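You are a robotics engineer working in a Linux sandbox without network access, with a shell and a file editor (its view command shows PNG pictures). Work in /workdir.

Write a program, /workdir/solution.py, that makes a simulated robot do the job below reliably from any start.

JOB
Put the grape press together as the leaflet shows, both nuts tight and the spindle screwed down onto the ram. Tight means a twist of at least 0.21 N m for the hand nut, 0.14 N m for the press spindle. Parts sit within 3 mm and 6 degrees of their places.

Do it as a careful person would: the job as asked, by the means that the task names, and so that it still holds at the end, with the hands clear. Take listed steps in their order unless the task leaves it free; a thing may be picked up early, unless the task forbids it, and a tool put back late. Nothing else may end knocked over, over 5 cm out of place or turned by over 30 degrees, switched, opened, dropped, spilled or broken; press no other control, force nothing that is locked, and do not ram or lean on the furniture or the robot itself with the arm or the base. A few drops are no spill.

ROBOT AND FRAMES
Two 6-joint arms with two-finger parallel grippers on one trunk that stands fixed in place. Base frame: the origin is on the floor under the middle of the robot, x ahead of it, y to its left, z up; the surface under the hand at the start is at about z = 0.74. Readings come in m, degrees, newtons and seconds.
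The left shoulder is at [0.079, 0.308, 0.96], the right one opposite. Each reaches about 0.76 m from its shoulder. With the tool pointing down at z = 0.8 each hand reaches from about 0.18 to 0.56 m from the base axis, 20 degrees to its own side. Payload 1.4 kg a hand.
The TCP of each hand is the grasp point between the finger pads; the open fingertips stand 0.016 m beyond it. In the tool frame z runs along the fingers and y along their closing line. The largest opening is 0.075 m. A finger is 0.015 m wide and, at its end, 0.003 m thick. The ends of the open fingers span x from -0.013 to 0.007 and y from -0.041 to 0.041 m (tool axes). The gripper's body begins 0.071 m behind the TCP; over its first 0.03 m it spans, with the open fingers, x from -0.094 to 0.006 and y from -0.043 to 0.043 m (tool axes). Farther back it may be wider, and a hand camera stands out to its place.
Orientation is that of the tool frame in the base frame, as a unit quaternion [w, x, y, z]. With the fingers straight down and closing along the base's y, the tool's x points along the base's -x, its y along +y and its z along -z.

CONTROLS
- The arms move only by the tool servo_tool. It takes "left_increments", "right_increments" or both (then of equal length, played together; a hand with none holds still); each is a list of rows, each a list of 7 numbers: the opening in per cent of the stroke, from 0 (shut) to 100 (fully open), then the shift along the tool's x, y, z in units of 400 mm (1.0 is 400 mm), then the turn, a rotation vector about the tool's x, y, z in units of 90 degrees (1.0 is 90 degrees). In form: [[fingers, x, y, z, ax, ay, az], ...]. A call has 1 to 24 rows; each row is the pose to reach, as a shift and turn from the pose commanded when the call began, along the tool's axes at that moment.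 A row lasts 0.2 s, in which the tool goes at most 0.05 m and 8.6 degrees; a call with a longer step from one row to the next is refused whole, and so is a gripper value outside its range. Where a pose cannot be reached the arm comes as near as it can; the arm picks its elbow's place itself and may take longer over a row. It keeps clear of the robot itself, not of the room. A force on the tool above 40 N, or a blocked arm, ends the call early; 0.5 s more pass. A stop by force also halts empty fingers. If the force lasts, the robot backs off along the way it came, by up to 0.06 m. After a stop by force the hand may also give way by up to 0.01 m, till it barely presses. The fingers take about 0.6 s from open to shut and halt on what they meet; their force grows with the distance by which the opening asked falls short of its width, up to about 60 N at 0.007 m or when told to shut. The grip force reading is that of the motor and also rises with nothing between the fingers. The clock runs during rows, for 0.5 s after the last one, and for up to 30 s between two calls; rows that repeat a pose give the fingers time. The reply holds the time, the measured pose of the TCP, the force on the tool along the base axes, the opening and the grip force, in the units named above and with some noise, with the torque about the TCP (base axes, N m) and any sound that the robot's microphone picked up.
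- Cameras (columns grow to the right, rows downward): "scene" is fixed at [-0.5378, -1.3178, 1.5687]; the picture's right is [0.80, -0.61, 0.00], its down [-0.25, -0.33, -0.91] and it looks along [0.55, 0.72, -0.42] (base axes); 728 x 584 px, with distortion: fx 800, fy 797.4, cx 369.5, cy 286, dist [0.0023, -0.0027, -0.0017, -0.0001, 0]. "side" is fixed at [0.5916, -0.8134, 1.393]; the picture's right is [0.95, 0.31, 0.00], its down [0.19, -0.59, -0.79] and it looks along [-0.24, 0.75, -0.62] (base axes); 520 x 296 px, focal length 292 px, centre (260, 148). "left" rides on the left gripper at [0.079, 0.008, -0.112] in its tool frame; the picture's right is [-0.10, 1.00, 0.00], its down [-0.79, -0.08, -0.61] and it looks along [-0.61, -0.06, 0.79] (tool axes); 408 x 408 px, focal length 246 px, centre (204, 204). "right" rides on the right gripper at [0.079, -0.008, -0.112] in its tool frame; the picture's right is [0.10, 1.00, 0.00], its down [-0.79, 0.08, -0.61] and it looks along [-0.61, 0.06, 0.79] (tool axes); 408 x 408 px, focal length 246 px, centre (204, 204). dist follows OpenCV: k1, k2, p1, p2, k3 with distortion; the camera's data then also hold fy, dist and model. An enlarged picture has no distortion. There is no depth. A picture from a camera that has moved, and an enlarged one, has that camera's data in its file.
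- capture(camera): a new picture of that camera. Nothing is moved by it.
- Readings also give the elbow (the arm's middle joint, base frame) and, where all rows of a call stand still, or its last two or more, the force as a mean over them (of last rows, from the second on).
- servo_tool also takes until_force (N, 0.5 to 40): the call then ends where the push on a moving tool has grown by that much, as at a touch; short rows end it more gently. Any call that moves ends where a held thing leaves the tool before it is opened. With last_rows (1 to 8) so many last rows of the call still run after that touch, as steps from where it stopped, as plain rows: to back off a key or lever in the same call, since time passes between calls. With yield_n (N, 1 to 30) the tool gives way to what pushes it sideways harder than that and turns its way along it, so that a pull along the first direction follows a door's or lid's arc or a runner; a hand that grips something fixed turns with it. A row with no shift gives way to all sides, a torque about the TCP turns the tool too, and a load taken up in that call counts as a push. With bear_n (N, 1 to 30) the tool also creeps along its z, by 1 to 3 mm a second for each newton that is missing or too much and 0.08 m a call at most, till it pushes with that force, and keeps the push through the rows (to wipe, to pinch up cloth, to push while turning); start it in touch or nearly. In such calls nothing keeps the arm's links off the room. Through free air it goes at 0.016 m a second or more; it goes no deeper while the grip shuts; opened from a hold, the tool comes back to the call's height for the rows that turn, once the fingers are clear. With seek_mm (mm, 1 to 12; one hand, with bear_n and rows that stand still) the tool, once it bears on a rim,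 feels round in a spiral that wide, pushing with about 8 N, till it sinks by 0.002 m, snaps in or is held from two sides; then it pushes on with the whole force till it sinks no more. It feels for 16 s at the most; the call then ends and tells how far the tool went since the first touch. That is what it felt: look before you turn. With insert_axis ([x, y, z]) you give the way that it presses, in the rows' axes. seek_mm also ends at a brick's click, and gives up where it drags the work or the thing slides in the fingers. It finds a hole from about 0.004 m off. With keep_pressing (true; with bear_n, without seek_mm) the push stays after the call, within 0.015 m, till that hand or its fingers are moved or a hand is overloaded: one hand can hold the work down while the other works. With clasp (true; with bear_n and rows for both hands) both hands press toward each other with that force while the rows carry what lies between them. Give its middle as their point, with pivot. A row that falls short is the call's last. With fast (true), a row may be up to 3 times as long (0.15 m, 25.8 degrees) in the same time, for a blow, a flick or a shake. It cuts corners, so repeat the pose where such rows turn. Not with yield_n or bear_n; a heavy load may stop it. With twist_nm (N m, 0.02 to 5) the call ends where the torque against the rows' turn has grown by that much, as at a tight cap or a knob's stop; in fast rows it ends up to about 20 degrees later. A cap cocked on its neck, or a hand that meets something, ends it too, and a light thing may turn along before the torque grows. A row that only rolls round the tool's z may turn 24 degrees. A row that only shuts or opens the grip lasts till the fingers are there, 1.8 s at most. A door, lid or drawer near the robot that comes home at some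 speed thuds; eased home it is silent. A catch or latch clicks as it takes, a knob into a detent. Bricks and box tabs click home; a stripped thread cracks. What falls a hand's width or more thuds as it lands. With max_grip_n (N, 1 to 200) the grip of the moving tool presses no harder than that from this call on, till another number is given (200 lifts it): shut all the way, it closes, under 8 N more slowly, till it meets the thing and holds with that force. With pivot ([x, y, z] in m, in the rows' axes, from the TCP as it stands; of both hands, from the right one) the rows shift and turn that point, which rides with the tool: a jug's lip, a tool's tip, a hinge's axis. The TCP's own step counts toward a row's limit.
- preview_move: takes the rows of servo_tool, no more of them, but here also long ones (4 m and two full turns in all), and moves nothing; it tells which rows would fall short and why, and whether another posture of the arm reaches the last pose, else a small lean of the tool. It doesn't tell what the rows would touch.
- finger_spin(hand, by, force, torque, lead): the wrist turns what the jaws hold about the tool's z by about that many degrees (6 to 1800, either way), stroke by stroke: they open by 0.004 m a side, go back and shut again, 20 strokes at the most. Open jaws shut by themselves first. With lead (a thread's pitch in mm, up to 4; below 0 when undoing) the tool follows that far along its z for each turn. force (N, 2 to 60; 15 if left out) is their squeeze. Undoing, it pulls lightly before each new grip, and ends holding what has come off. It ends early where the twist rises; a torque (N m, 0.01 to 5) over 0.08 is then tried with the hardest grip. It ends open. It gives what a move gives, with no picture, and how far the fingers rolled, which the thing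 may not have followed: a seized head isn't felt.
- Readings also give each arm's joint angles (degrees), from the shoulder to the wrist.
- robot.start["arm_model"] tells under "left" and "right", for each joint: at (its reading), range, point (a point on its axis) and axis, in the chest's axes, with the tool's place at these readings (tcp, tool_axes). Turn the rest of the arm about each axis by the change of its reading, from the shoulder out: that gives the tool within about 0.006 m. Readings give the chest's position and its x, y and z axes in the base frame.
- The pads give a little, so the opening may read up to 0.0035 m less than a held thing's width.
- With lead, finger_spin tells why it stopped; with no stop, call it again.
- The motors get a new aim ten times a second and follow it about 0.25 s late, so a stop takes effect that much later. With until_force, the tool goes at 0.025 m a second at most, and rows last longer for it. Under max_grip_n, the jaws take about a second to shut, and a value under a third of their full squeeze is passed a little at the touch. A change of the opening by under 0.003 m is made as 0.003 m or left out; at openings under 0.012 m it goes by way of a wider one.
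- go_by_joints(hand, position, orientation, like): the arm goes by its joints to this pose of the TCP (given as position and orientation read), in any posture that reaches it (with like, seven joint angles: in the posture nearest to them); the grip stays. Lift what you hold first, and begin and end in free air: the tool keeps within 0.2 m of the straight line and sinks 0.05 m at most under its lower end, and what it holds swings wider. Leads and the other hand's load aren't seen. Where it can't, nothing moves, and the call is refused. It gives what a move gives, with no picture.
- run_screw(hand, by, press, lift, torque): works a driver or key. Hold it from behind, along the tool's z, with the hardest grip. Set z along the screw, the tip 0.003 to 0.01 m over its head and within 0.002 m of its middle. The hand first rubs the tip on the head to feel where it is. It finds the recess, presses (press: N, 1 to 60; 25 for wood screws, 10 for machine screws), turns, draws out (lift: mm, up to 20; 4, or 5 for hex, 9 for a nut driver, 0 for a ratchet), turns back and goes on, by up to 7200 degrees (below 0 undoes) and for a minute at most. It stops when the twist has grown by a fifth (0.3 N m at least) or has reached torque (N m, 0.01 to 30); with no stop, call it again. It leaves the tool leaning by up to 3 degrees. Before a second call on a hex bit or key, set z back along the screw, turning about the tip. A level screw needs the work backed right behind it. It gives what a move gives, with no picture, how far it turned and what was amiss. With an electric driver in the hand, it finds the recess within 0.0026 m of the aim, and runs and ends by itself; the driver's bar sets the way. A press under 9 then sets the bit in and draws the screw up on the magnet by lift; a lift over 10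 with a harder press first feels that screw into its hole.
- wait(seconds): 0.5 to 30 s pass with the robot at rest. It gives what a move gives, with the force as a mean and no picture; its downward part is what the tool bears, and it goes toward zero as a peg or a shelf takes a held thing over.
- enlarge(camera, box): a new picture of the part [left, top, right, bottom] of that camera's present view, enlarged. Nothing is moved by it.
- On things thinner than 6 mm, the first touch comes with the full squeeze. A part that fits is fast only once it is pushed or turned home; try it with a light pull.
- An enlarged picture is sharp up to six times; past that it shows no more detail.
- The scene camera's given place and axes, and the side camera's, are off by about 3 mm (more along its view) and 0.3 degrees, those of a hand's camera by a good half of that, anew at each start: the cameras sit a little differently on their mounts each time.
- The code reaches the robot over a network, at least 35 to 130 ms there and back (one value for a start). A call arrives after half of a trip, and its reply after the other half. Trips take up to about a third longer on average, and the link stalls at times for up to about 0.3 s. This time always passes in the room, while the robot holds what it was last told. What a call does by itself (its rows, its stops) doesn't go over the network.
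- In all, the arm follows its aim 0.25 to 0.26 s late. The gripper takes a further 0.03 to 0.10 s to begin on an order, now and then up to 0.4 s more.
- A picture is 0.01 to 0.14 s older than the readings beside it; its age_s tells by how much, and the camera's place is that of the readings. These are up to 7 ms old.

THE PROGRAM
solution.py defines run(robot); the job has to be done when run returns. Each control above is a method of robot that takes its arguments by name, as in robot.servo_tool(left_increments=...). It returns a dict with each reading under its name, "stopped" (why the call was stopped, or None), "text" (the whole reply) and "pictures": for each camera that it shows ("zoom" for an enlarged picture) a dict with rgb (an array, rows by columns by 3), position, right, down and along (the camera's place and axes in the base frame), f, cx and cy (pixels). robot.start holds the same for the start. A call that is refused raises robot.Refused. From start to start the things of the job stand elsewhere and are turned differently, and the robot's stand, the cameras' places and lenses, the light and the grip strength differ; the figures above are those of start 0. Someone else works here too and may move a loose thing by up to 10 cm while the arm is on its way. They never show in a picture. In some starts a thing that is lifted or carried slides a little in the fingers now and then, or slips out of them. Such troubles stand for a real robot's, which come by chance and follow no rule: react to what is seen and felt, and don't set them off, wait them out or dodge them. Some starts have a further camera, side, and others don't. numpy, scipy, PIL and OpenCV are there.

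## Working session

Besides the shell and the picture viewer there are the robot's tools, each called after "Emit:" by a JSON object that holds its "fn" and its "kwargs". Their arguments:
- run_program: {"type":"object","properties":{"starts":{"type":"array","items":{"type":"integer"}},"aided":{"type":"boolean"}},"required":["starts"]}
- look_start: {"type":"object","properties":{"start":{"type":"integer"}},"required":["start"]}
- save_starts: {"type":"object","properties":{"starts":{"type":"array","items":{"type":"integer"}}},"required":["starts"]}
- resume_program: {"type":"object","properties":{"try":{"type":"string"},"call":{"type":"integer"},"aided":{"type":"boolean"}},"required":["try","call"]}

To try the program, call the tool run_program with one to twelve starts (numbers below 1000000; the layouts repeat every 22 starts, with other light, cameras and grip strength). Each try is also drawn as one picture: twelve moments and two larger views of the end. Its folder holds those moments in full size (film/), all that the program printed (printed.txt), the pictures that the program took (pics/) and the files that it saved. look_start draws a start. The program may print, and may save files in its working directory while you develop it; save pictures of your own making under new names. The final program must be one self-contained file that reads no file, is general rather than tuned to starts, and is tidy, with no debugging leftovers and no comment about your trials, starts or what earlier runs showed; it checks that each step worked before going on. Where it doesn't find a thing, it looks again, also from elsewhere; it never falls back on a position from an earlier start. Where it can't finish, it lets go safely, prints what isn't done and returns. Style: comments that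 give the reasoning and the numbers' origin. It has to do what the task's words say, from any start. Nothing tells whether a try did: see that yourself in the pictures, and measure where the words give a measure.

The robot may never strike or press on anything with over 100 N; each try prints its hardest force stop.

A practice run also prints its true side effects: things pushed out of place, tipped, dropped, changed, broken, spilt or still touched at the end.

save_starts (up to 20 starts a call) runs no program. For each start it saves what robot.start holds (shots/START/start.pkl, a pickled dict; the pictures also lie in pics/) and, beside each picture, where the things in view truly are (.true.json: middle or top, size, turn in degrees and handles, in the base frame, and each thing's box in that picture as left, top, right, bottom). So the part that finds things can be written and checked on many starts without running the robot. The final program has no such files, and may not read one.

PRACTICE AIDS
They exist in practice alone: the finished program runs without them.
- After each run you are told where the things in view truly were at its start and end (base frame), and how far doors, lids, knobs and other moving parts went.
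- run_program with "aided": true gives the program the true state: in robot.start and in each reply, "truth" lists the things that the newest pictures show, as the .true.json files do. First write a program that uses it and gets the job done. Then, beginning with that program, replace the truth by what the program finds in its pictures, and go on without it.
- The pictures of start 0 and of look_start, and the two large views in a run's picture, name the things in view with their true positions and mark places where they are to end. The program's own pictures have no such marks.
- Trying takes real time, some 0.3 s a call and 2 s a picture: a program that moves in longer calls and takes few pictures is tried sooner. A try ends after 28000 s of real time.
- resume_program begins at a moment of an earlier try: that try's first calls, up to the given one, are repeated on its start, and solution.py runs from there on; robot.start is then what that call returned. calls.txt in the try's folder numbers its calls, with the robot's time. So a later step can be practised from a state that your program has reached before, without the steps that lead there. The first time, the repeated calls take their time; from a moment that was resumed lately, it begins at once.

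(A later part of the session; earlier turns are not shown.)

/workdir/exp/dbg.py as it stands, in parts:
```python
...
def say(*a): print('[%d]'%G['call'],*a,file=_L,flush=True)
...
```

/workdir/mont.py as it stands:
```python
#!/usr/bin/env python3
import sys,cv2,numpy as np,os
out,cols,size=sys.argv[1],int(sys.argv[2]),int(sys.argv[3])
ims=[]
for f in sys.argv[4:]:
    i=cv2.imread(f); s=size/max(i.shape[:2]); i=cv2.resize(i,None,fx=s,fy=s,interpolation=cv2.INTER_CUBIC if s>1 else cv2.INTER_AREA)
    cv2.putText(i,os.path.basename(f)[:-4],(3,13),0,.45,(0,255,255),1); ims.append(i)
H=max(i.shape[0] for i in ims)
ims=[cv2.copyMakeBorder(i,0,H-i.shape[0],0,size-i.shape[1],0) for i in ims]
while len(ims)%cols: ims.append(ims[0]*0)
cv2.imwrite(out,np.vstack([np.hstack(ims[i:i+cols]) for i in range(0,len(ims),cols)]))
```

Emit:
{"fn": "run_program", "kwargs": {"starts": [0,1,4,7], "aided": true}}

```text
start 0: the program ran to its end; ended at 1111 s after 1198 calls; force stops 0; side effects: none; picture: runs/019_start0/film.png
truly, at the start (base frame, m): press pan middle [0.465, 0.045, 0.825], turned -95.0 degrees; strainer dish middle [0.306, 0.262, 0.748], turned 113.0 degrees; basket half middle [0.606, 0.268, 0.782], turned 91.0 degrees; basket half middle [0.525, 0.382, 0.782], turned -82.0 degrees; brass staple middle [0.595, -0.315, 0.759], turned 69.0 degrees; spacer tube middle [0.31, 0.405, 0.812], turned -91.0 degrees; brass staple middle [0.5, -0.406, 0.759], turned -59.0 degrees; spacer tube middle [0.38, 0.404, 0.812], turned -91.0 degrees; press ram middle [0.425, -0.258, 0.79], turned -30.0 degrees; crossbar middle [0.26, -0.173, 0.751], turned 88.0 degrees; hand nut middle [0.432, -0.363, 0.749], turned -130.0 degrees; hand nut middle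 [0.32, -0.278, 0.749], turned -118.0 degrees; press spindle middle [0.426, -0.438, 0.757], turned 75.0 degrees; spacer holder middle [0.345, 0.405, 0.765], turned -91.0 degrees; press parts holder middle [0.545, -0.22, 0.76], turned -90.0 degrees
truly, at the end (base frame, m): press pan middle [0.465, 0.045, 0.825], turned -95.0 degrees; strainer dish middle [0.48, 0.043, 0.761], turned 46.0 degrees; basket half middle [0.48, 0.076, 0.795], turned 85.0 degrees; basket half middle [0.477, 0.012, 0.795], turned -95.0 degrees; brass staple middle [0.402, 0.051, 0.828], turned 96.0 degrees; spacer tube middle [0.31, 0.405, 0.812], turned -91.0 degrees; brass staple middle [0.556, 0.039, 0.828], turned -84.0 degrees; spacer tube middle [0.38, 0.404, 0.812], turned -91.0 degrees; press ram middle [0.481, 0.044, 0.806], turned 149.0 degrees; crossbar middle [0.26, -0.173, 0.751], turned 88.0 degrees; hand nut middle [0.432, -0.363, 0.749], turned -130.0 degrees; hand nut middle [0.32, -0.278, 0.749], turned -118.0 degrees; press spindle middle [0.426, -0.438, 0.757], turned 75.0 degrees; press leaflet middle [0.732, -0.046, 0.873], turned -101.0 degrees; press parts holder middle [0.545, -0.22, 0.76], turned -90.0 degrees; spacer holder middle [0.345, 0.405, 0.765], turned -91.0 degrees
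T692 the ram doesn't stay in its place
T939 the ram doesn't stay in its place
T1198 the ram doesn't stay in its place
T1198 giving up
bot) if RESUME else _run0(robot)
                                                           ~~~~~^^^^^^^
  File "solution.py", line 2200, in run
    Job(robot).do()
    ~~~~~~~~~~~~~^^
  File "solution.py", line 2185, in do
    self.achieve(goal)
    ~~~~~~~~~~~~^^^^^^
  File "solution.py", line 2317, in achieve
    _snap(s,goal); _ach(s,goal); goal.dev_done=1
                   ~~~~^^^^^^^^
  File "solution.py", line 2196, in achieve
    raise Trouble("giving up")
<run_path>.Trouble: giving up

calls 1198 real 1135 cpu 150 sim 1111

start 1: the program ran to its end; ended at 817 s after 647 calls; force stops 0; side effects: none; picture: runs/019_start1/film.png
truly, at the start (base frame, m): press pan middle [0.413, 0.193, 0.825], turned -80.0 degrees; strainer dish middle [0.3, 0.421, 0.748], turned -88.0 degrees; basket half middle [0.476, 0.407, 0.782], turned 89.0 degrees; basket half middle [0.525, 0.531, 0.782], turned -124.0 degrees; brass staple middle [0.418, -0.121, 0.759], turned 179.0 degrees; spacer tube middle [0.286, 0.615, 0.812], turned -112.0 degrees; brass staple middle [0.232, -0.048, 0.759], turned -56.0 degrees; spacer tube middle [0.351, 0.589, 0.812], turned -112.0 degrees; press ram middle [0.363, -0.043, 0.79], turned 86.0 degrees; crossbar middle [0.418, -0.293, 0.751], turned 107.0 degrees; hand nut middle [0.62, -0.066, 0.749], turned 60.0 degrees; hand nut middle [0.655, 0.079, 0.749], turned -88.0 degrees; press spindle middle [0.559, -0.228, 0.757], turned 77.0 degrees; spacer holder middle [0.319, 0.602, 0.765], turned -112.0 degrees; press parts holder middle [0.545, -0.07, 0.76], turned -90.0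 degrees
truly, at the end (base frame, m): press pan middle [0.413, 0.193, 0.825], turned -80.0 degrees; strainer dish middle [0.427, 0.195, 0.761], turned -20.0 degrees; basket half middle [0.433, 0.166, 0.795], turned -80.0 degrees; basket half middle [0.525, 0.531, 0.782], turned -124.0 degrees; brass staple middle [0.418, -0.121, 0.759], turned 179.0 degrees; spacer tube middle [0.286, 0.615, 0.812], turned -112.0 degrees; brass staple middle [0.232, -0.048, 0.759], turned -56.0 degrees; spacer tube middle [0.351, 0.589, 0.812], turned -112.0 degrees; press ram middle [0.363, -0.043, 0.79], turned 86.0 degrees; crossbar middle [0.418, -0.293, 0.751], turned 107.0 degrees; hand nut middle [0.62, -0.066, 0.749], turned 60.0 degrees; hand nut middle [0.655, 0.079, 0.749], turned -88.0 degrees; press spindle middle [0.559, -0.228, 0.757], turned 77.0 degrees; spacer holder middle [0.319, 0.602, 0.765], turned -112.0 degrees
T475 no basket half can be brought to its place
T561 no basket half can be brought to its place
T647 no basket half can be brought to its place
T647 giving up
bot) if RESUME else _run0(robot)
                                                           ~~~~~^^^^^^^
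  File "solution.py", line 2200, in run
    Job(robot).do()
    ~~~~~~~~~~~~~^^
  File "solution.py", line 2185, in do
    self.achieve(goal)
    ~~~~~~~~~~~~^^^^^^
  File "solution.py", line 2317, in achieve
    _snap(s,goal); _ach(s,goal); goal.dev_done=1
                   ~~~~^^^^^^^^
  File "solution.py", line 2196, in achieve
    raise Trouble("giving up")
<run_path>.Trouble: giving up

calls 647 real 907 cpu 332 sim 816

start 4: the program ran to its end; ended at 504 s after 480 calls; force stops 0; side effects: bp half0 is still touched; picture: runs/019_start4/film.png
truly, at the start (base frame, m): press pan middle [0.357, 0.02, 0.825], turned -108.0 degrees; strainer dish middle [0.324, 0.305, 0.748], turned -84.0 degrees; basket half middle [0.539, 0.243, 0.782], turned 87.0 degrees; basket half middle [0.59, 0.38, 0.782], turned 93.0 degrees; brass staple middle [0.526, 0.157, 0.759], turned 179.0 degrees; spacer tube middle [0.31, 0.445, 0.812], turned -78.0 degrees; brass staple middle [0.52, -0.02, 0.759], turned -127.0 degrees; spacer tube middle [0.378, 0.46, 0.812], turned -78.0 degrees; press ram middle [0.414, -0.223, 0.79], turned -75.0 degrees; crossbar middle [0.415, -0.429, 0.751], turned 101.0 degrees; hand nut middle [0.63, -0.288, 0.749], turned 136.0 degrees; hand nut middle [0.284, -0.296, 0.749], turned -114.0 degrees; press spindle middle [0.64, 0.043, 0.757], turned 91.0 degrees; spacer holder middle [0.344, 0.452, 0.765], turned -78.0 degrees; press parts holder middle [0.545, -0.22, 0.76], turned -90.0 degrees
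truly, at the end (base frame, m): press pan middle [0.357, 0.02, 0.825], turned -108.0 degrees; strainer dish middle [0.369, 0.016, 0.761], turned -146.0 degrees; basket half middle [0.323, -0.278, 0.8], turned 30.0 degrees; basket half middle [0.379, 0.046, 0.795], turned 73.0 degrees; brass staple middle [0.526, 0.157, 0.759], turned 179.0 degrees; spacer tube middle [0.31, 0.445, 0.812], turned -78.0 degrees; brass staple middle [0.52, -0.02, 0.759], turned -127.0 degrees; spacer tube middle [0.378, 0.46, 0.812], turned -78.0 degrees; press ram middle [0.414, -0.223, 0.79], turned -75.0 degrees; crossbar middle [0.415, -0.429, 0.751], turned 101.0 degrees; hand nut middle [0.63, -0.288, 0.749], turned 136.0 degrees; hand nut middle [0.284, -0.296, 0.749], turned -114.0 degrees; press spindle middle [0.64, 0.043, 0.757], turned 91.0 degrees; press parts holder middle [0.545, -0.22, 0.76], turned -90.0 degrees
T352 the basket half doesn't go down into its place
T416 the basket half doesn't go down into its place
T480 the basket half doesn't go down into its place
T480 giving up
bot) if RESUME else _run0(robot)
                                                           ~~~~~^^^^^^^
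  File "solution.py", line 2200, in run
    Job(robot).do()
    ~~~~~~~~~~~~~^^
  File "solution.py", line 2185, in do
    self.achieve(goal)
    ~~~~~~~~~~~~^^^^^^
  File "solution.py", line 2317, in achieve
    _snap(s,goal); _ach(s,goal); goal.dev_done=1
                   ~~~~^^^^^^^^
  File "solution.py", line 2196, in achieve
    raise Trouble("giving up")
<run_path>.Trouble: giving up

calls 480 real 568 cpu 143 sim 504

start 7: the program ran to its end; ended at 346 s after 314 calls; force stops 0; side effects: none; picture: runs/019_start7/film.png
truly, at the start (base frame, m): press pan middle [0.341, 0.064, 0.825], turned 9.0 degrees; strainer dish middle [0.274, 0.295, 0.748], turned -171.0 degrees; basket half middle [0.46, 0.282, 0.782], turned -112.0 degrees; basket half middle [0.274, 0.531, 0.782], turned -91.0 degrees; brass staple middle [0.537, -0.021, 0.759], turned 38.0 degrees; spacer tube middle [0.255, 0.416, 0.812], turned -97.0 degrees; brass staple middle [0.409, -0.343, 0.759], turned 150.0 degrees; spacer tube middle [0.324, 0.407, 0.812], turned -97.0 degrees; press ram middle [0.387, -0.181, 0.79], turned 106.0 degrees; crossbar middle [0.251, -0.251, 0.751], turned -71.0 degrees; hand nut middle [0.352, -0.391, 0.749], turned 44.0 degrees; hand nut middle [0.395, -0.464, 0.749], turned 103.0 degrees; press spindle middle [0.56, -0.283, 0.757], turned -130.0 degrees; spacer holder middle [0.289, 0.412, 0.765], turned -97.0 degrees; press parts holder middle [0.495, -0.22, 0.76], turned -90.0 degrees
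truly, at the end (base frame, m): press pan middle [0.341, 0.064, 0.825], turned 9.0 degrees; strainer dish middle [0.34, 0.078, 0.761], turned -28.0 degrees; basket half middle [0.46, 0.282, 0.782], turned -112.0 degrees; basket half middle [0.274, 0.531, 0.782], turned -91.0 degrees; brass staple middle [0.537, -0.021, 0.759], turned 38.0 degrees; spacer tube middle [0.255, 0.416, 0.812], turned -97.0 degrees; brass staple middle [0.409, -0.343, 0.759], turned 150.0 degrees; spacer tube middle [0.324, 0.407, 0.812], turned -97.0 degrees; press ram middle [0.387, -0.181, 0.79], turned 106.0 degrees; crossbar middle [0.251, -0.251, 0.751], turned -71.0 degrees; hand nut middle [0.352, -0.391, 0.749], turned 44.0 degrees; hand nut middle [0.395, -0.464, 0.749], turned 103.0 degrees; press spindle middle [0.56, -0.283, 0.757], turned -130.0 degrees; spacer holder middle [0.289, 0.412, 0.765], turned -97.0 degrees
T241 the basket half isn't seen where it should be
T311 the basket half isn't seen where it should be
T314 the basket half isn't seen where it should be
T314 giving up
bot) if RESUME else _run0(robot)
                                                           ~~~~~^^^^^^^
  File "solution.py", line 2200, in run
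    Job(robot).do()
    ~~~~~~~~~~~~~^^
  File "solution.py", line 2185, in do
    self.achieve(goal)
    ~~~~~~~~~~~~^^^^^^
  File "solution.py", line 2317, in achieve
    _snap(s,goal); _ach(s,goal); goal.dev_done=1
                   ~~~~^^^^^^^^
  File "solution.py", line 2196, in achieve
    raise Trouble("giving up")
<run_path>.Trouble: giving up

calls 314 real 405 cpu 117 sim 346
```

```bash
cd /workdir; cat > exp/brief.sh <<'E'
#!/bin/bash
# brief.sh RUN from to [width]
awk -v a=${2:-0} -v b=${3:-99999} '{n=substr($1,2)+0} n>=a && n<=b' /workdir/runs/$1/say.txt | sed -E 's/ ok [0-9.]+\/([0-9.]+)\/[0-9.]+ d/ \1 d/g; s/ +/ /g' | cut -c1-${4:-190}
E
cat > exp/heads.sh <<'E'
#!/bin/bash
grep -E "PICK|PUT|GOAL|TROUBLE|STOP|SOUND|SCREW|SURVEY|REFUSED" /workdir/runs/$1/say.txt | grep -v "missing \[\]" | sed -E 's/ +/ /g' | cut -c1-150 | head -${2:-60}
E
chmod +x exp/*.sh; exp/heads.sh 019_start0 24; exp/brief.sh 019_start0 385 450
```

```text
[58] GOAL strainer dish
[59] PICK left strainer dish at [300.2 269.1 748.6] cost 0.0 t=91
[73] PUT left strainer dish pan [479.8 56.1 752. ] t=105
[101] GOAL basket half
[101] PICK left basket half at [599.8 285.4 782.4] cost 0.8 t=127
[120] PUT left basket half pan [479.6 56. 752. ] t=148
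[160] GOAL basket half
[160] PICK left basket half at [514.6 395. 782.3] cost 1.1 t=182
[175] PUT left basket half pan [479.5 54.8 752.2] t=196
[225] PICK left basket half at [479.1 18.8 794.9] cost 0.8 t=238
[244] PUT left basket half pan [478.9 54.6 752.5] t=258
[292] GOAL staple
[295] PICK right staple at [ 514.2 -396.1 758.8] cost 0.4 t=303
[307] PUT right staple pan [556.9 51.1 808.3] t=314
[371] GOAL staple
[371] PICK right staple at [ 606.2 -301.7 758.7] cost 0.2 t=364
[386] PUT right staple pan [403.5 57.8 808.7] t=379
[417] GOAL ram
[417] PICK right ram at [ 435.2 -248.9 790.6] cost 0.3 t=406
[432] PUT right ram pan [479.9 55. 755.5] t=421
[471] PICK left ram at [479. 55.7 808.8] cost 0.2 t=460
[488] PUT left ram pan [479.8 55.2 755.6] t=481
[526] PICK left ram at [481.1 54.7 807.8] cost 0.2 t=511
[544] PUT left ram pan [479.7 55.3 755.6] t=530
[386] study stap 1.00 d1.1, z:stap 1.00 d0.6 tilt1
[386] held (-7.2 -0.0 4.0|-59.5 0.1 -169.7) open 30.9 tilt 21
[386] PUT right staple pan [403.5 57.8 808.7] t=379
[388] travel 2 (0.9 1.2 10.3|1.0 -0.9 0.3)
[390] study pan 0.89 d3.5, stap 0.99 d0.1, z:stap 0.98 d0.3, z:pan 0.92 d0.2 miss(-2.1 -2.3 57.7|-1.2 -0.7 -0.8) err[-1.4 1.7 -0.6] t1
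[391] settle (0.4 0.8 1.8|-0.0 0.1 0.1) 0 (0.4 0.8 1.8|-0.0 0.1 0.1)
[393] study pan 0.89 d0.6, stap 1.00 d0.1, z:stap 0.99 d0.4, z:pan 0.89 d0.1 miss(-1.7 0.4 31.0|-0.5 0.0 -0.5) err[-1. 1.2 -1.3] t2
[396] creep [0. 0. 8.] 3 lag -0.8 (0.1 1.2 -0.8|0.1 0.1 -0.1)
[398] study pan 0.89 d0.4, stap 0.99 d0.1, z:stap 0.97 d0.1, z:pan 0.87 d0.1 miss(1.0 0.1 24.5|-0.4 -0.0 -0.2) err[-0.8 1.2 -0.8] t2
[404] settle (0.5 -0.9 0.5|-0.1 0.4 0.2) 6 (1.2 -0.7 -2.9|-0.1 0.2 -0.2)
[412] creep [ 0.1 0.1 27.5] 8 lag 2.9 (0.9 -0.1 2.9|-0.1 -0.1 0.0)
[412] lower True (0.9 -0.1 0.4|-0.1 -0.1 0.0)
[417] study pan 0.91 d0.8, stap 0.97 d1.1, z:stap 0.97 d0.6, z:pan 0.87 d0.1 miss(0.4 -0.6 -0.6|-0.5 0.3 -0.0) err[-1.3 0.7 -1.9] t0
[417] GOAL ram
[417] SURVEY missing []
[417] PICK right ram at [ 435.2 -248.9 790.6] cost 0.3 t=406
[419] travel 2 (1.4 2.2 3.8|-0.1 -0.9 -0.2)
[421] study ram 0.92 d1.1, z:ram 0.94 d0.2 tilt0
[425] settle (1.4 -1.5 1.8|0.0 -0.5 -0.1) 3 (-0.2 0.7 -1.8|-0.1 0.2 0.0)
[427] study ram 0.89 d0.3, z:ram 0.90 d0.1 tilt0
[428] settle (0.1 1.2 0.8|-0.0 -0.2 -0.0) 0 (0.1 1.2 0.8|-0.0 -0.2 -0.0)
[432] study ram 0.76 d0.3, z:ram 0.74 d0.0 tilt0
[432] held (0.3 -0.1 0.5|0.1 0.5 -0.1) open 30.7 tilt 30
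[432] PUT right ram pan [479.9 55. 755.5] t=421
[435] travel 3 (-1.2 -2.5 -0.8|-0.0 0.1 -0.2)
[437] study pan 0.96 d3.6, ram 0.82 d0.1, z:ram 0.82 d0.1, z:pan 0.95 d0.2 miss(-4.3 -1.8 95.2|-0.0 0.7 0.0) err[ 1.4 -0.6 0.3] t1
[440] settle (2.0 3.1 2.8|0.5 -0.7 0.1) 2 (-1.6 -0.3 -0.9|-0.1 0.1 0.0)
[442] study pan 0.98 d1.0, ram 0.88 d2.5, z:ram 0.80 d0.1, z:pan 0.99 d0.1 miss(5.2 -0.3 94.3|-0.4 0.8 0.0) err[-0.5 1.2 0.3] t0
[444] settle (-5.6 -3.4 -2.3|0.8 -0.5 -0.0) 2 (1.0 -0.2 -1.1|-0.2 -0.2 -0.4)
[445] settle (1.0 0.1 -2.2|0.0 -0.0 -0.1) 0 (1.0 0.1 -2.2|0.0 -0.0 -0.1)
[447] study pan 0.88 d0.3, ram 0.83 d0.1, z:ram 0.94 d4.5, z:pan 0.89 d0.1 miss(-3.0 -0.8 30.1|0.4 -1.6 0.0) err[ 2.4 -2.3 1.1] t1
[448] settle (4.2 3.9 -4.1|-1.1 1.2 -0.1) 1 (-0.0 1.2 0.5|0.1 0.2 0.2)
```

```bash
cd /workdir && exp/brief.sh 019_start0 450 526 | grep -v settle; exp/brief.sh 019_start0 0 99999 | grep -B3 "PICK left ram" | grep study | cut -c1-170 | head -8
```

```text
[451] creep [0. 0. 9.5] 3 lag 1.5 (-0.1 0.2 1.5|0.0 -0.0 0.0)
[453] study pan 0.82 d0.3, ram 0.94 d0.0, z:ram 0.97 d0.2, z:pan 0.86 d0.1 miss(0.2 -0.0 17.9|-0.0 -0.1 0.0) err[ 2.4 -2.7 1. ] t1
[458] creep [ 0. 0. 14.5] 5 lag -0.1 (0.7 -0.4 -0.1|0.1 0.0 -0.1)
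[460] study pan 0.80 d1.8, ram 0.90 d0.1, z:ram 0.90 d0.2, z:pan 0.89 d0.1 miss(0.1 1.3 2.7|0.2 -0.2 0.0) err[ 2.5 -2.4 1.8] t1
[463] creep [0. 0. 4.5] 2 lag 4.9 (-0.1 0.1 4.9|0.2 0.1 0.1)
[463] lower True (-0.1 0.1 2.4|0.2 0.1 0.1)
[468] study pan 0.86 d0.9, ram 0.95 d1.2, z:ram 0.96 d0.4, z:pan 0.92 d0.1 miss(-0.5 1.2 3.2|0.3 -0.6 0.0) err[ 3.1 -3. 2.2] t0
[471] travel 2 (0.9 1.2 2.5|-1.1 -0.8 -0.6)
[471] PICK left ram at [479. 55.7 808.8] cost 0.2 t=460
[473] travel 2 (-3.5 0.3 -4.6|0.2 0.5 -0.0)
[475] study ram 0.95 d4.7, z:ram 0.92 d1.2 tilt0
[479] study ram 0.95 d0.2, z:ram 0.94 d0.1 tilt0
[488] study ram 0.80 d1.8, z:ram 0.78 d0.6 tilt1
[488] held (-0.1 -0.3 -3.0|-0.9 0.9 0.3) open 30.9 tilt 19
[488] PUT left ram pan [479.8 55.2 755.6] t=481
[489] travel 1 (0.2 4.4 -1.9|0.0 0.5 0.5)
[491] study pan 0.93 d1.5, ram 0.87 d0.2, z:ram 0.79 d0.2, z:pan 0.95 d0.0 miss(3.2 5.4 97.9|0.3 0.3 0.0) err[-0.8 -1.2 1. ] t2
[496] study pan 0.95 d0.6, ram 0.86 d0.2, z:ram 0.83 d0.1, z:pan 0.92 d0.0 miss(-0.4 1.6 90.8|0.4 0.2 0.0) err[-0.7 -1.9 0.8] t2
[501] study pan 0.94 d1.0, ram 0.95 d0.2, z:ram 0.95 d0.1, z:pan 0.97 d0.1 miss(0.3 -0.4 26.6|-0.0 -0.2 -0.0) err[-1.3 -1.9 0.7] t1
[504] creep [0. 0. 9.5] 3 lag -0.5 (-1.0 1.8 -0.5|0.1 0.4 0.1)
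[506] study pan 0.95 d1.7, ram 0.97 d0.1, z:ram 0.90 d0.2, z:pan 0.97 d0.1 miss(-2.9 1.2 16.7|0.4 0.3 -0.0) err[-0.4 -1.9 0.7] t1
[515] creep [ 0. 0. 14.5] 5 lag -0.4 (-1.6 -1.1 -0.4|0.1 0.4 -0.0)
[517] study pan 0.95 d1.0, ram 0.97 d0.2, z:ram 0.93 d0.1, z:pan 0.95 d0.0 miss(-1.6 1.1 2.4|-0.0 0.4 -0.0) err[-1.1 -1.7 0.4] t1
[520] creep [0. 0. 4.5] 2 lag 3.9 (1.0 -0.8 3.9|-0.3 -0.3 0.1)
[520] lower True (1.0 -0.8 1.4|-0.3 -0.3 0.1)
[525] study pan 0.88 d1.6, ram 0.96 d1.0, z:ram 0.86 d0.0, z:pan 0.93 d0.1 miss(1.0 -2.4 2.2|-1.5 -0.0 0.0) err[-0. -1.7 1.2] t0
[526] PICK left ram at [481.1 54.7 807.8] cost 0.2 t=511
[468] study pan 0.86 d0.9, ram 0.95 d1.2, z:ram 0.96 d0.4, z:pan 0.92 d0.1 miss(-0.5 1.2 3.2|0.3 -0.6 0.0) err[ 3.1 -3. 2.2] t0
[525] study pan 0.88 d1.6, ram 0.96 d1.0, z:ram 0.86 d0.0, z:pan 0.93 d0.1 miss(1.0 -2.4 2.2|-1.5 -0.0 0.0) err[-0. -1.7 1.2] t0
[576] study pan 0.86 d1.1, ram 0.94 d1.1, z:ram 0.91 d0.6, z:pan 0.96 d0.0 miss(-0.6 -1.0 2.3|-0.6 0.5 -0.0) err[-1.3 -1.9 1.4] t0
[633] study pan 0.89 d0.5, ram 0.97 d1.6, z:ram 0.88 d1.3, z:pan 0.96 d0.0 miss(-0.4 1.0 2.8|-0.3 0.2 0.0) err[-2.1 -2.5 1.8] t0
[691] study pan 0.88 d0.7, ram 0.96 d0.9, z:ram 0.87 d0.8, z:pan 0.97 d0.0 miss(-0.4 -0.2 2.8|-0.3 0.2 -0.0) err[-2.3 -3.3 1.9] t0
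[740] study pan 0.90 d1.0, ram 0.95 d1.4, z:ram 0.85 d0.1, z:pan 0.96 d0.0 miss(-0.8 -2.2 2.8|-1.3 0.5 -0.0) err[-1.2 -2.1 1.8] t0
[798] study pan 0.88 d0.2, ram 0.94 d1.2, z:ram 0.87 d0.1, z:pan 0.93 d0.0 miss(-1.1 -1.0 1.8|-0.2 0.6 0.0) err[-1. -2.4 0.9] t0
[843] study pan 0.88 d0.4, ram 0.96 d1.6, z:ram 0.90 d0.4, z:pan 0.97 d0.0 miss(-2.6 -1.4 2.2|-0.6 1.0 -0.0) err[-1.5 -1.6 1.2] t0
```

```bash
cd /workdir && python3 mont.py mine/m.png 3 600 runs/019_start0/ov04{41,42,46,47,69,70}.jpg 2>&1 | tail -1; ls runs/019_start0/ov04[4-7]*
```

```text
AttributeError: 'NoneType' object has no attribute 'shape'
runs/019_start0/ov0441.jpg
runs/019_start0/ov0442.jpg
runs/019_start0/ov0446.jpg
runs/019_start0/ov0447.jpg
runs/019_start0/ov0452.jpg
runs/019_start0/ov0453.jpg
runs/019_start0/ov0459.jpg
runs/019_start0/ov0460.jpg
runs/019_start0/ov0467.jpg
runs/019_start0/ov0468.jpg
runs/019_start0/ov0474.jpg
runs/019_start0/ov0475.jpg
runs/019_start0/ov0478.jpg
runs/019_start0/ov0479.jpg
```

```bash
cd /workdir && python3 mont.py mine/m.png 3 600 runs/019_start0/ov04{42,47,59,60,68,79}.jpg
```

```text
(no output)
```

View /workdir/mine/m.png

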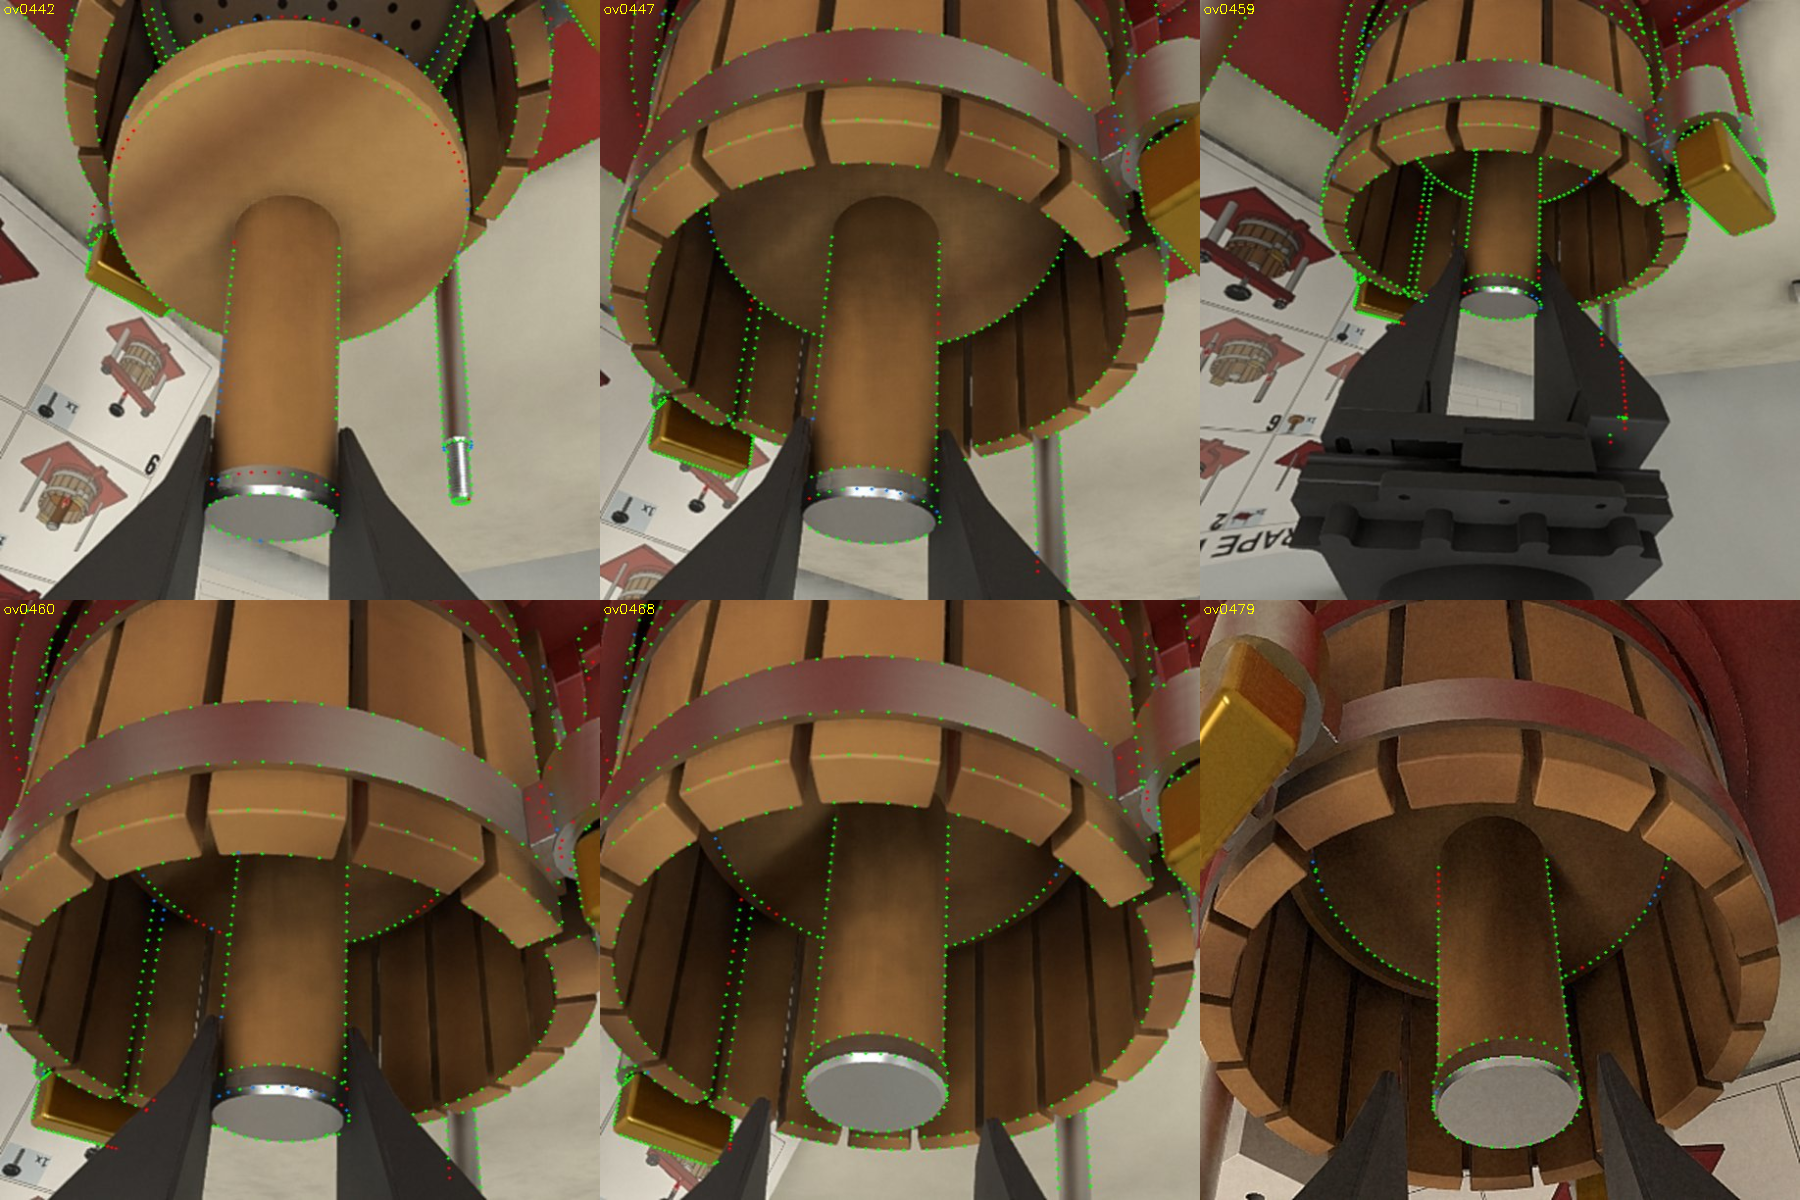

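```bash
cd /workdir && for s in 1 4 7; do echo == $s; exp/heads.sh 019_start$s 26; done
```

```text
== 1
[123] SURVEY missing ['basket half']
[123] GOAL strainer dish
[209] SURVEY missing ['basket half']
[209] PICK left strainer dish at [296.9 418.6 748.6] cost 0.0 t=384
[221] PUT left strainer dish pan [422.1 191.1 751.9] t=396
[254] GOAL basket half
[340] SURVEY missing ['basket half']
[340] PICK left basket half at [473. 403.6 781.8] cost 1.2 t=508
[352] PUT left basket half pan [422.8 190.3 752.2] t=520
[389] GOAL basket half
[475] SURVEY missing ['basket half']
[475] TROUBLE no basket half can be brought to its place
[561] SURVEY missing ['basket half']
[561] TROUBLE no basket half can be brought to its place
[647] SURVEY missing ['basket half']
[647] TROUBLE no basket half can be brought to its place
[647] TROUBLE giving up
== 4
[121] SURVEY missing ['spacer holder', 'spacer tube', 'spacer tube']
[121] GOAL strainer dish
[157] PICK left strainer dish at [318.7 309.5 748.6] cost 0.1 t=231
[174] PUT left strainer dish pan [367.5 19.5 752.6] t=246
[201] GOAL basket half
[201] PICK left basket half at [585.6 387.1 782.3] cost 1.3 t=272
[217] PUT left basket half pan [367.9 19.3 752.8] t=288
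[259] GOAL basket half
[268] PICK left basket half at [536. 249.1 782. ] cost 0.5 t=332
[282] PUT left basket half None [ 295.6 -292. 740. ] t=347
[352] TROUBLE the basket half doesn't go down into its place
[352] PUT left basket half None [ 295.6 -292. 740. ] t=407
[416] TROUBLE the basket half doesn't go down into its place
[416] PUT left basket half None [ 295.6 -292. 740. ] t=455
[480] TROUBLE the basket half doesn't go down into its place
[480] TROUBLE giving up
== 7
[91] GOAL strainer dish
[91] PICK left strainer dish at [274.7 289.7 748.6] cost 0.0 t=150
[108] PUT left strainer dish pan [332.2 69.9 752.2] t=169
[237] GOAL basket half
[237] PICK left basket half at [281.4 525.3 782.4] cost 0.7 t=262
[241] TROUBLE the basket half isn't seen where it should be
[308] PICK left basket half at [281. 525.2 782.5] cost 0.8 t=339
[311] TROUBLE the basket half isn't seen where it should be
[311] PICK left basket half at [281.2 525.3 782.5] cost 0.3 t=343
[314] TROUBLE the basket half isn't seen where it should be
[314] TROUBLE giving up
```

```bash
cd /workdir && grep confirm runs/019_start1/say.txt | grep -i half | head -5;  grep confirm runs/019_start4/say.txt | grep -i "holder\|tube" | head -8; exp/brief.sh 019_start4 282 305;  exp/brief.sh 019_start7 108 150 | grep -v settle; exp/brief.sh 019_start7 237 242; python3 mont.py mine/m.png 3 600 runs/019_start1/film/*{0,1}.* 2>&1 | tail -1; ls runs/019_start1/film runs/019_start1/pics | head -30
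```

```text
[55]   confirm basket half True 0.84 0.57 [475.8 404.1 782.5] [-0.2 -4.8  0.5]
[33]   confirm parts holder False 0.67 0.42 [836.8 -81.6 761.9] None
[45]   confirm spacer holder False 0.67 0.57 [ 572.  -265.3  767.3] [ 228.  -717.3    2.3]
[49]   confirm spacer holder False 0.81 0.61 [772.1 176.5 767.3] [ 428.1 -275.5    2.3]
[53]   confirm spacer holder False 0.65 0.34 [767.1 284.3 767.3] [ 423.1 -167.7    2.3]
[57]   confirm parts holder True 1.00 0.82 [ 538.2 -220.9  761.8] [-6.8 -0.9  1.8]
[76]   confirm spacer holder False 0.68 0.46 [ 741.5 -137.   767.3] [ 397.5 -589.     2.3]
[80]   confirm spacer holder False 0.75 0.51 [ 731.8 -158.9  767.3] [ 387.8 -610.9    2.3]
[103]   confirm spacer holder False 0.80 0.69 [786.7 127.  767.3] [ 442.7 -325.     2.3]
[282] study half 0.86 d2.6, z:half 0.86 d0.3 tilt2
[282] held (0.6 -1.7 0.5|-4.1 0.1 -2.2) open 8.3 tilt 51
[282] PUT left basket half None [ 295.6 -292. 740. ] t=347
[285] travel 3 (-2.2 -1.4 4.2|-1.4 -0.4 -0.5)
[287] study half 0.82 d0.1, z:half 0.82 d0.1 miss(-2.4 9.6 36.7|-0.7 0.1 -0.7)
[288] settle (-1.2 2.1 -4.4|1.1 0.5 0.1) 0 (-1.2 2.1 -4.4|1.1 0.5 0.1)
[290] study half 0.81 d0.1, z:half 0.76 d0.1 miss(0.1 -3.1 28.0|-1.1 0.1 -0.3)
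[292] settle (0.6 3.6 -5.4|0.9 0.4 0.2) 1 (0.3 1.0 -2.1|0.6 -0.1 0.1)
[294] study half 0.83 d0.1, z:half 0.82 d0.1 miss(-0.2 -0.8 9.0|-0.5 0.3 -0.1)
[297] creep [0. 0. 9.5] 3 lag 6.3 (0.5 -4.4 6.3|-1.2 -0.5 0.0)
[297] lower False (0.5 -4.4 3.8|-1.2 -0.5 0.0)
[299] settle (0.2 1.1 2.6|0.3 0.0 -0.1) 0 (0.2 1.1 2.6|0.3 0.0 -0.1)
[301] study half 0.85 d0.1, z:half 0.86 d0.1 miss(1.0 -0.1 20.3|-0.0 0.0 0.1)
[303] settle (-1.9 3.1 -6.6|1.0 0.4 -0.2) 1 (-0.4 1.6 -2.4|0.4 0.2 -0.1)
[305] study half 0.83 d0.1, z:half 0.82 d0.1 miss(0.8 -2.4 10.3|-0.6 0.0 0.0)
[108] study dish 1.00 d1.8, z:dish 1.00 d0.1 tilt0
[108] held (0.7 -0.4 -0.2|0.1 0.2 0.0) open 2.8 tilt 0
[108] PUT left strainer dish pan [332.2 69.9 752.2] t=169
[110] travel 2 (1.4 2.5 -0.6|0.3 -0.4 -0.1)
[112] study pan 0.72 d3.1, dish 1.00 d0.0, z:dish 1.00 d0.0, z:pan 0.59 d0.5 miss(4.4 -2.2 35.1|-0.1 -0.3 0.0) err[-3.9 -2.3 4.6] t1
[115] study pan 0.71 d0.5, dish 1.00 d0.0, z:dish 1.00 d0.0, z:pan 0.59 d0.8 miss(0.9 -1.6 25.6|0.3 -0.5 0.0) err[-2.2 -2. 5.1] t1
[119] creep [ 0. 0. 14.] 4 lag -0.1 (0.3 0.5 -0.1|0.0 -0.0 0.2)
[121] study pan 0.77 d2.1, dish 1.00 d0.0, z:dish 1.00 d0.0, z:pan 0.69 d0.7 miss(0.8 -1.6 10.6|0.2 -0.0 0.0) err[-1.7 0.9 5.1] t1
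[124] creep [0. 0. 9.] 3 lag 3.5 (1.2 0.0 3.5|-0.2 -0.1 -0.0)
[126] study pan 0.72 d0.9, dish 1.00 d0.2, z:dish 1.00 d0.1, z:pan 0.75 d0.9 miss(0.4 -0.3 5.0|0.2 0.3 0.0) err[-2.1 1.7 2.5] t1
[134] study pan 0.65 d1.0, dish 1.00 d0.1, z:dish 1.00 d0.0, z:pan 0.78 d0.6 miss(-1.2 0.7 3.0|0.4 -0.0 0.0) err[-1.5 0.8 1.5] t0
[142] creep [0. 0. 4.5] 2 lag 5.1 (0.3 -0.9 5.1|-0.2 -0.0 -0.1)
[142] lower False (0.3 -0.9 2.6|-0.2 -0.0 -0.1)
[148] study pan 0.69 d2.5, dish 1.00 d0.1, z:dish 1.00 d0.0, z:pan 0.62 d1.6 miss(0.2 2.1 20.0|-0.3 -0.9 0.0) err[-4.1 -3.2 4.5] t1
[237] GOAL basket half
[237] SURVEY missing []
[237] PICK left basket half at [281.4 525.3 782.4] cost 0.7 t=262
[239] travel 2 (-2.3 1.0 1.3|0.6 0.4 0.3)
[241] TROUBLE the basket half isn't seen where it should be
[241] study half GONE 0.90/0.90/0.37 d0.0 tilt0
AttributeError: 'NoneType' object has no attribute 'shape'
runs/019_start1/film:
00_0s.png
01_34s.png
02_80s.png
03_133s.png
04_180s.png
05_229s.png
06_287s.png
07_355s.png
08_437s.png
09_542s.png
10_672s.png
11_817s.png

runs/019_start1/pics:
000_left.json
000_left.png
000_right.json
000_right.png
000_scene.json
000_scene.png
000_side.json
000_side.png
005_left.json
005_left.png
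006_left.json
006_left.png
007_zoom.json
007_zoom.png
008_zoom.json
```

```bash
cd /workdir && python3 mont.py mine/m.png 3 600 runs/019_start7/ov0{111,112,240}.jpg runs/019_start1/pics/000_left.png runs/019_start1/pics/000_scene.png runs/019_start4/pics/000_left.png; ls runs/019_start1/pics | wc -l; ls runs/019_start1/pics | tail -3
```

```text
822
689_left.png
690_left.json
690_left.png
```

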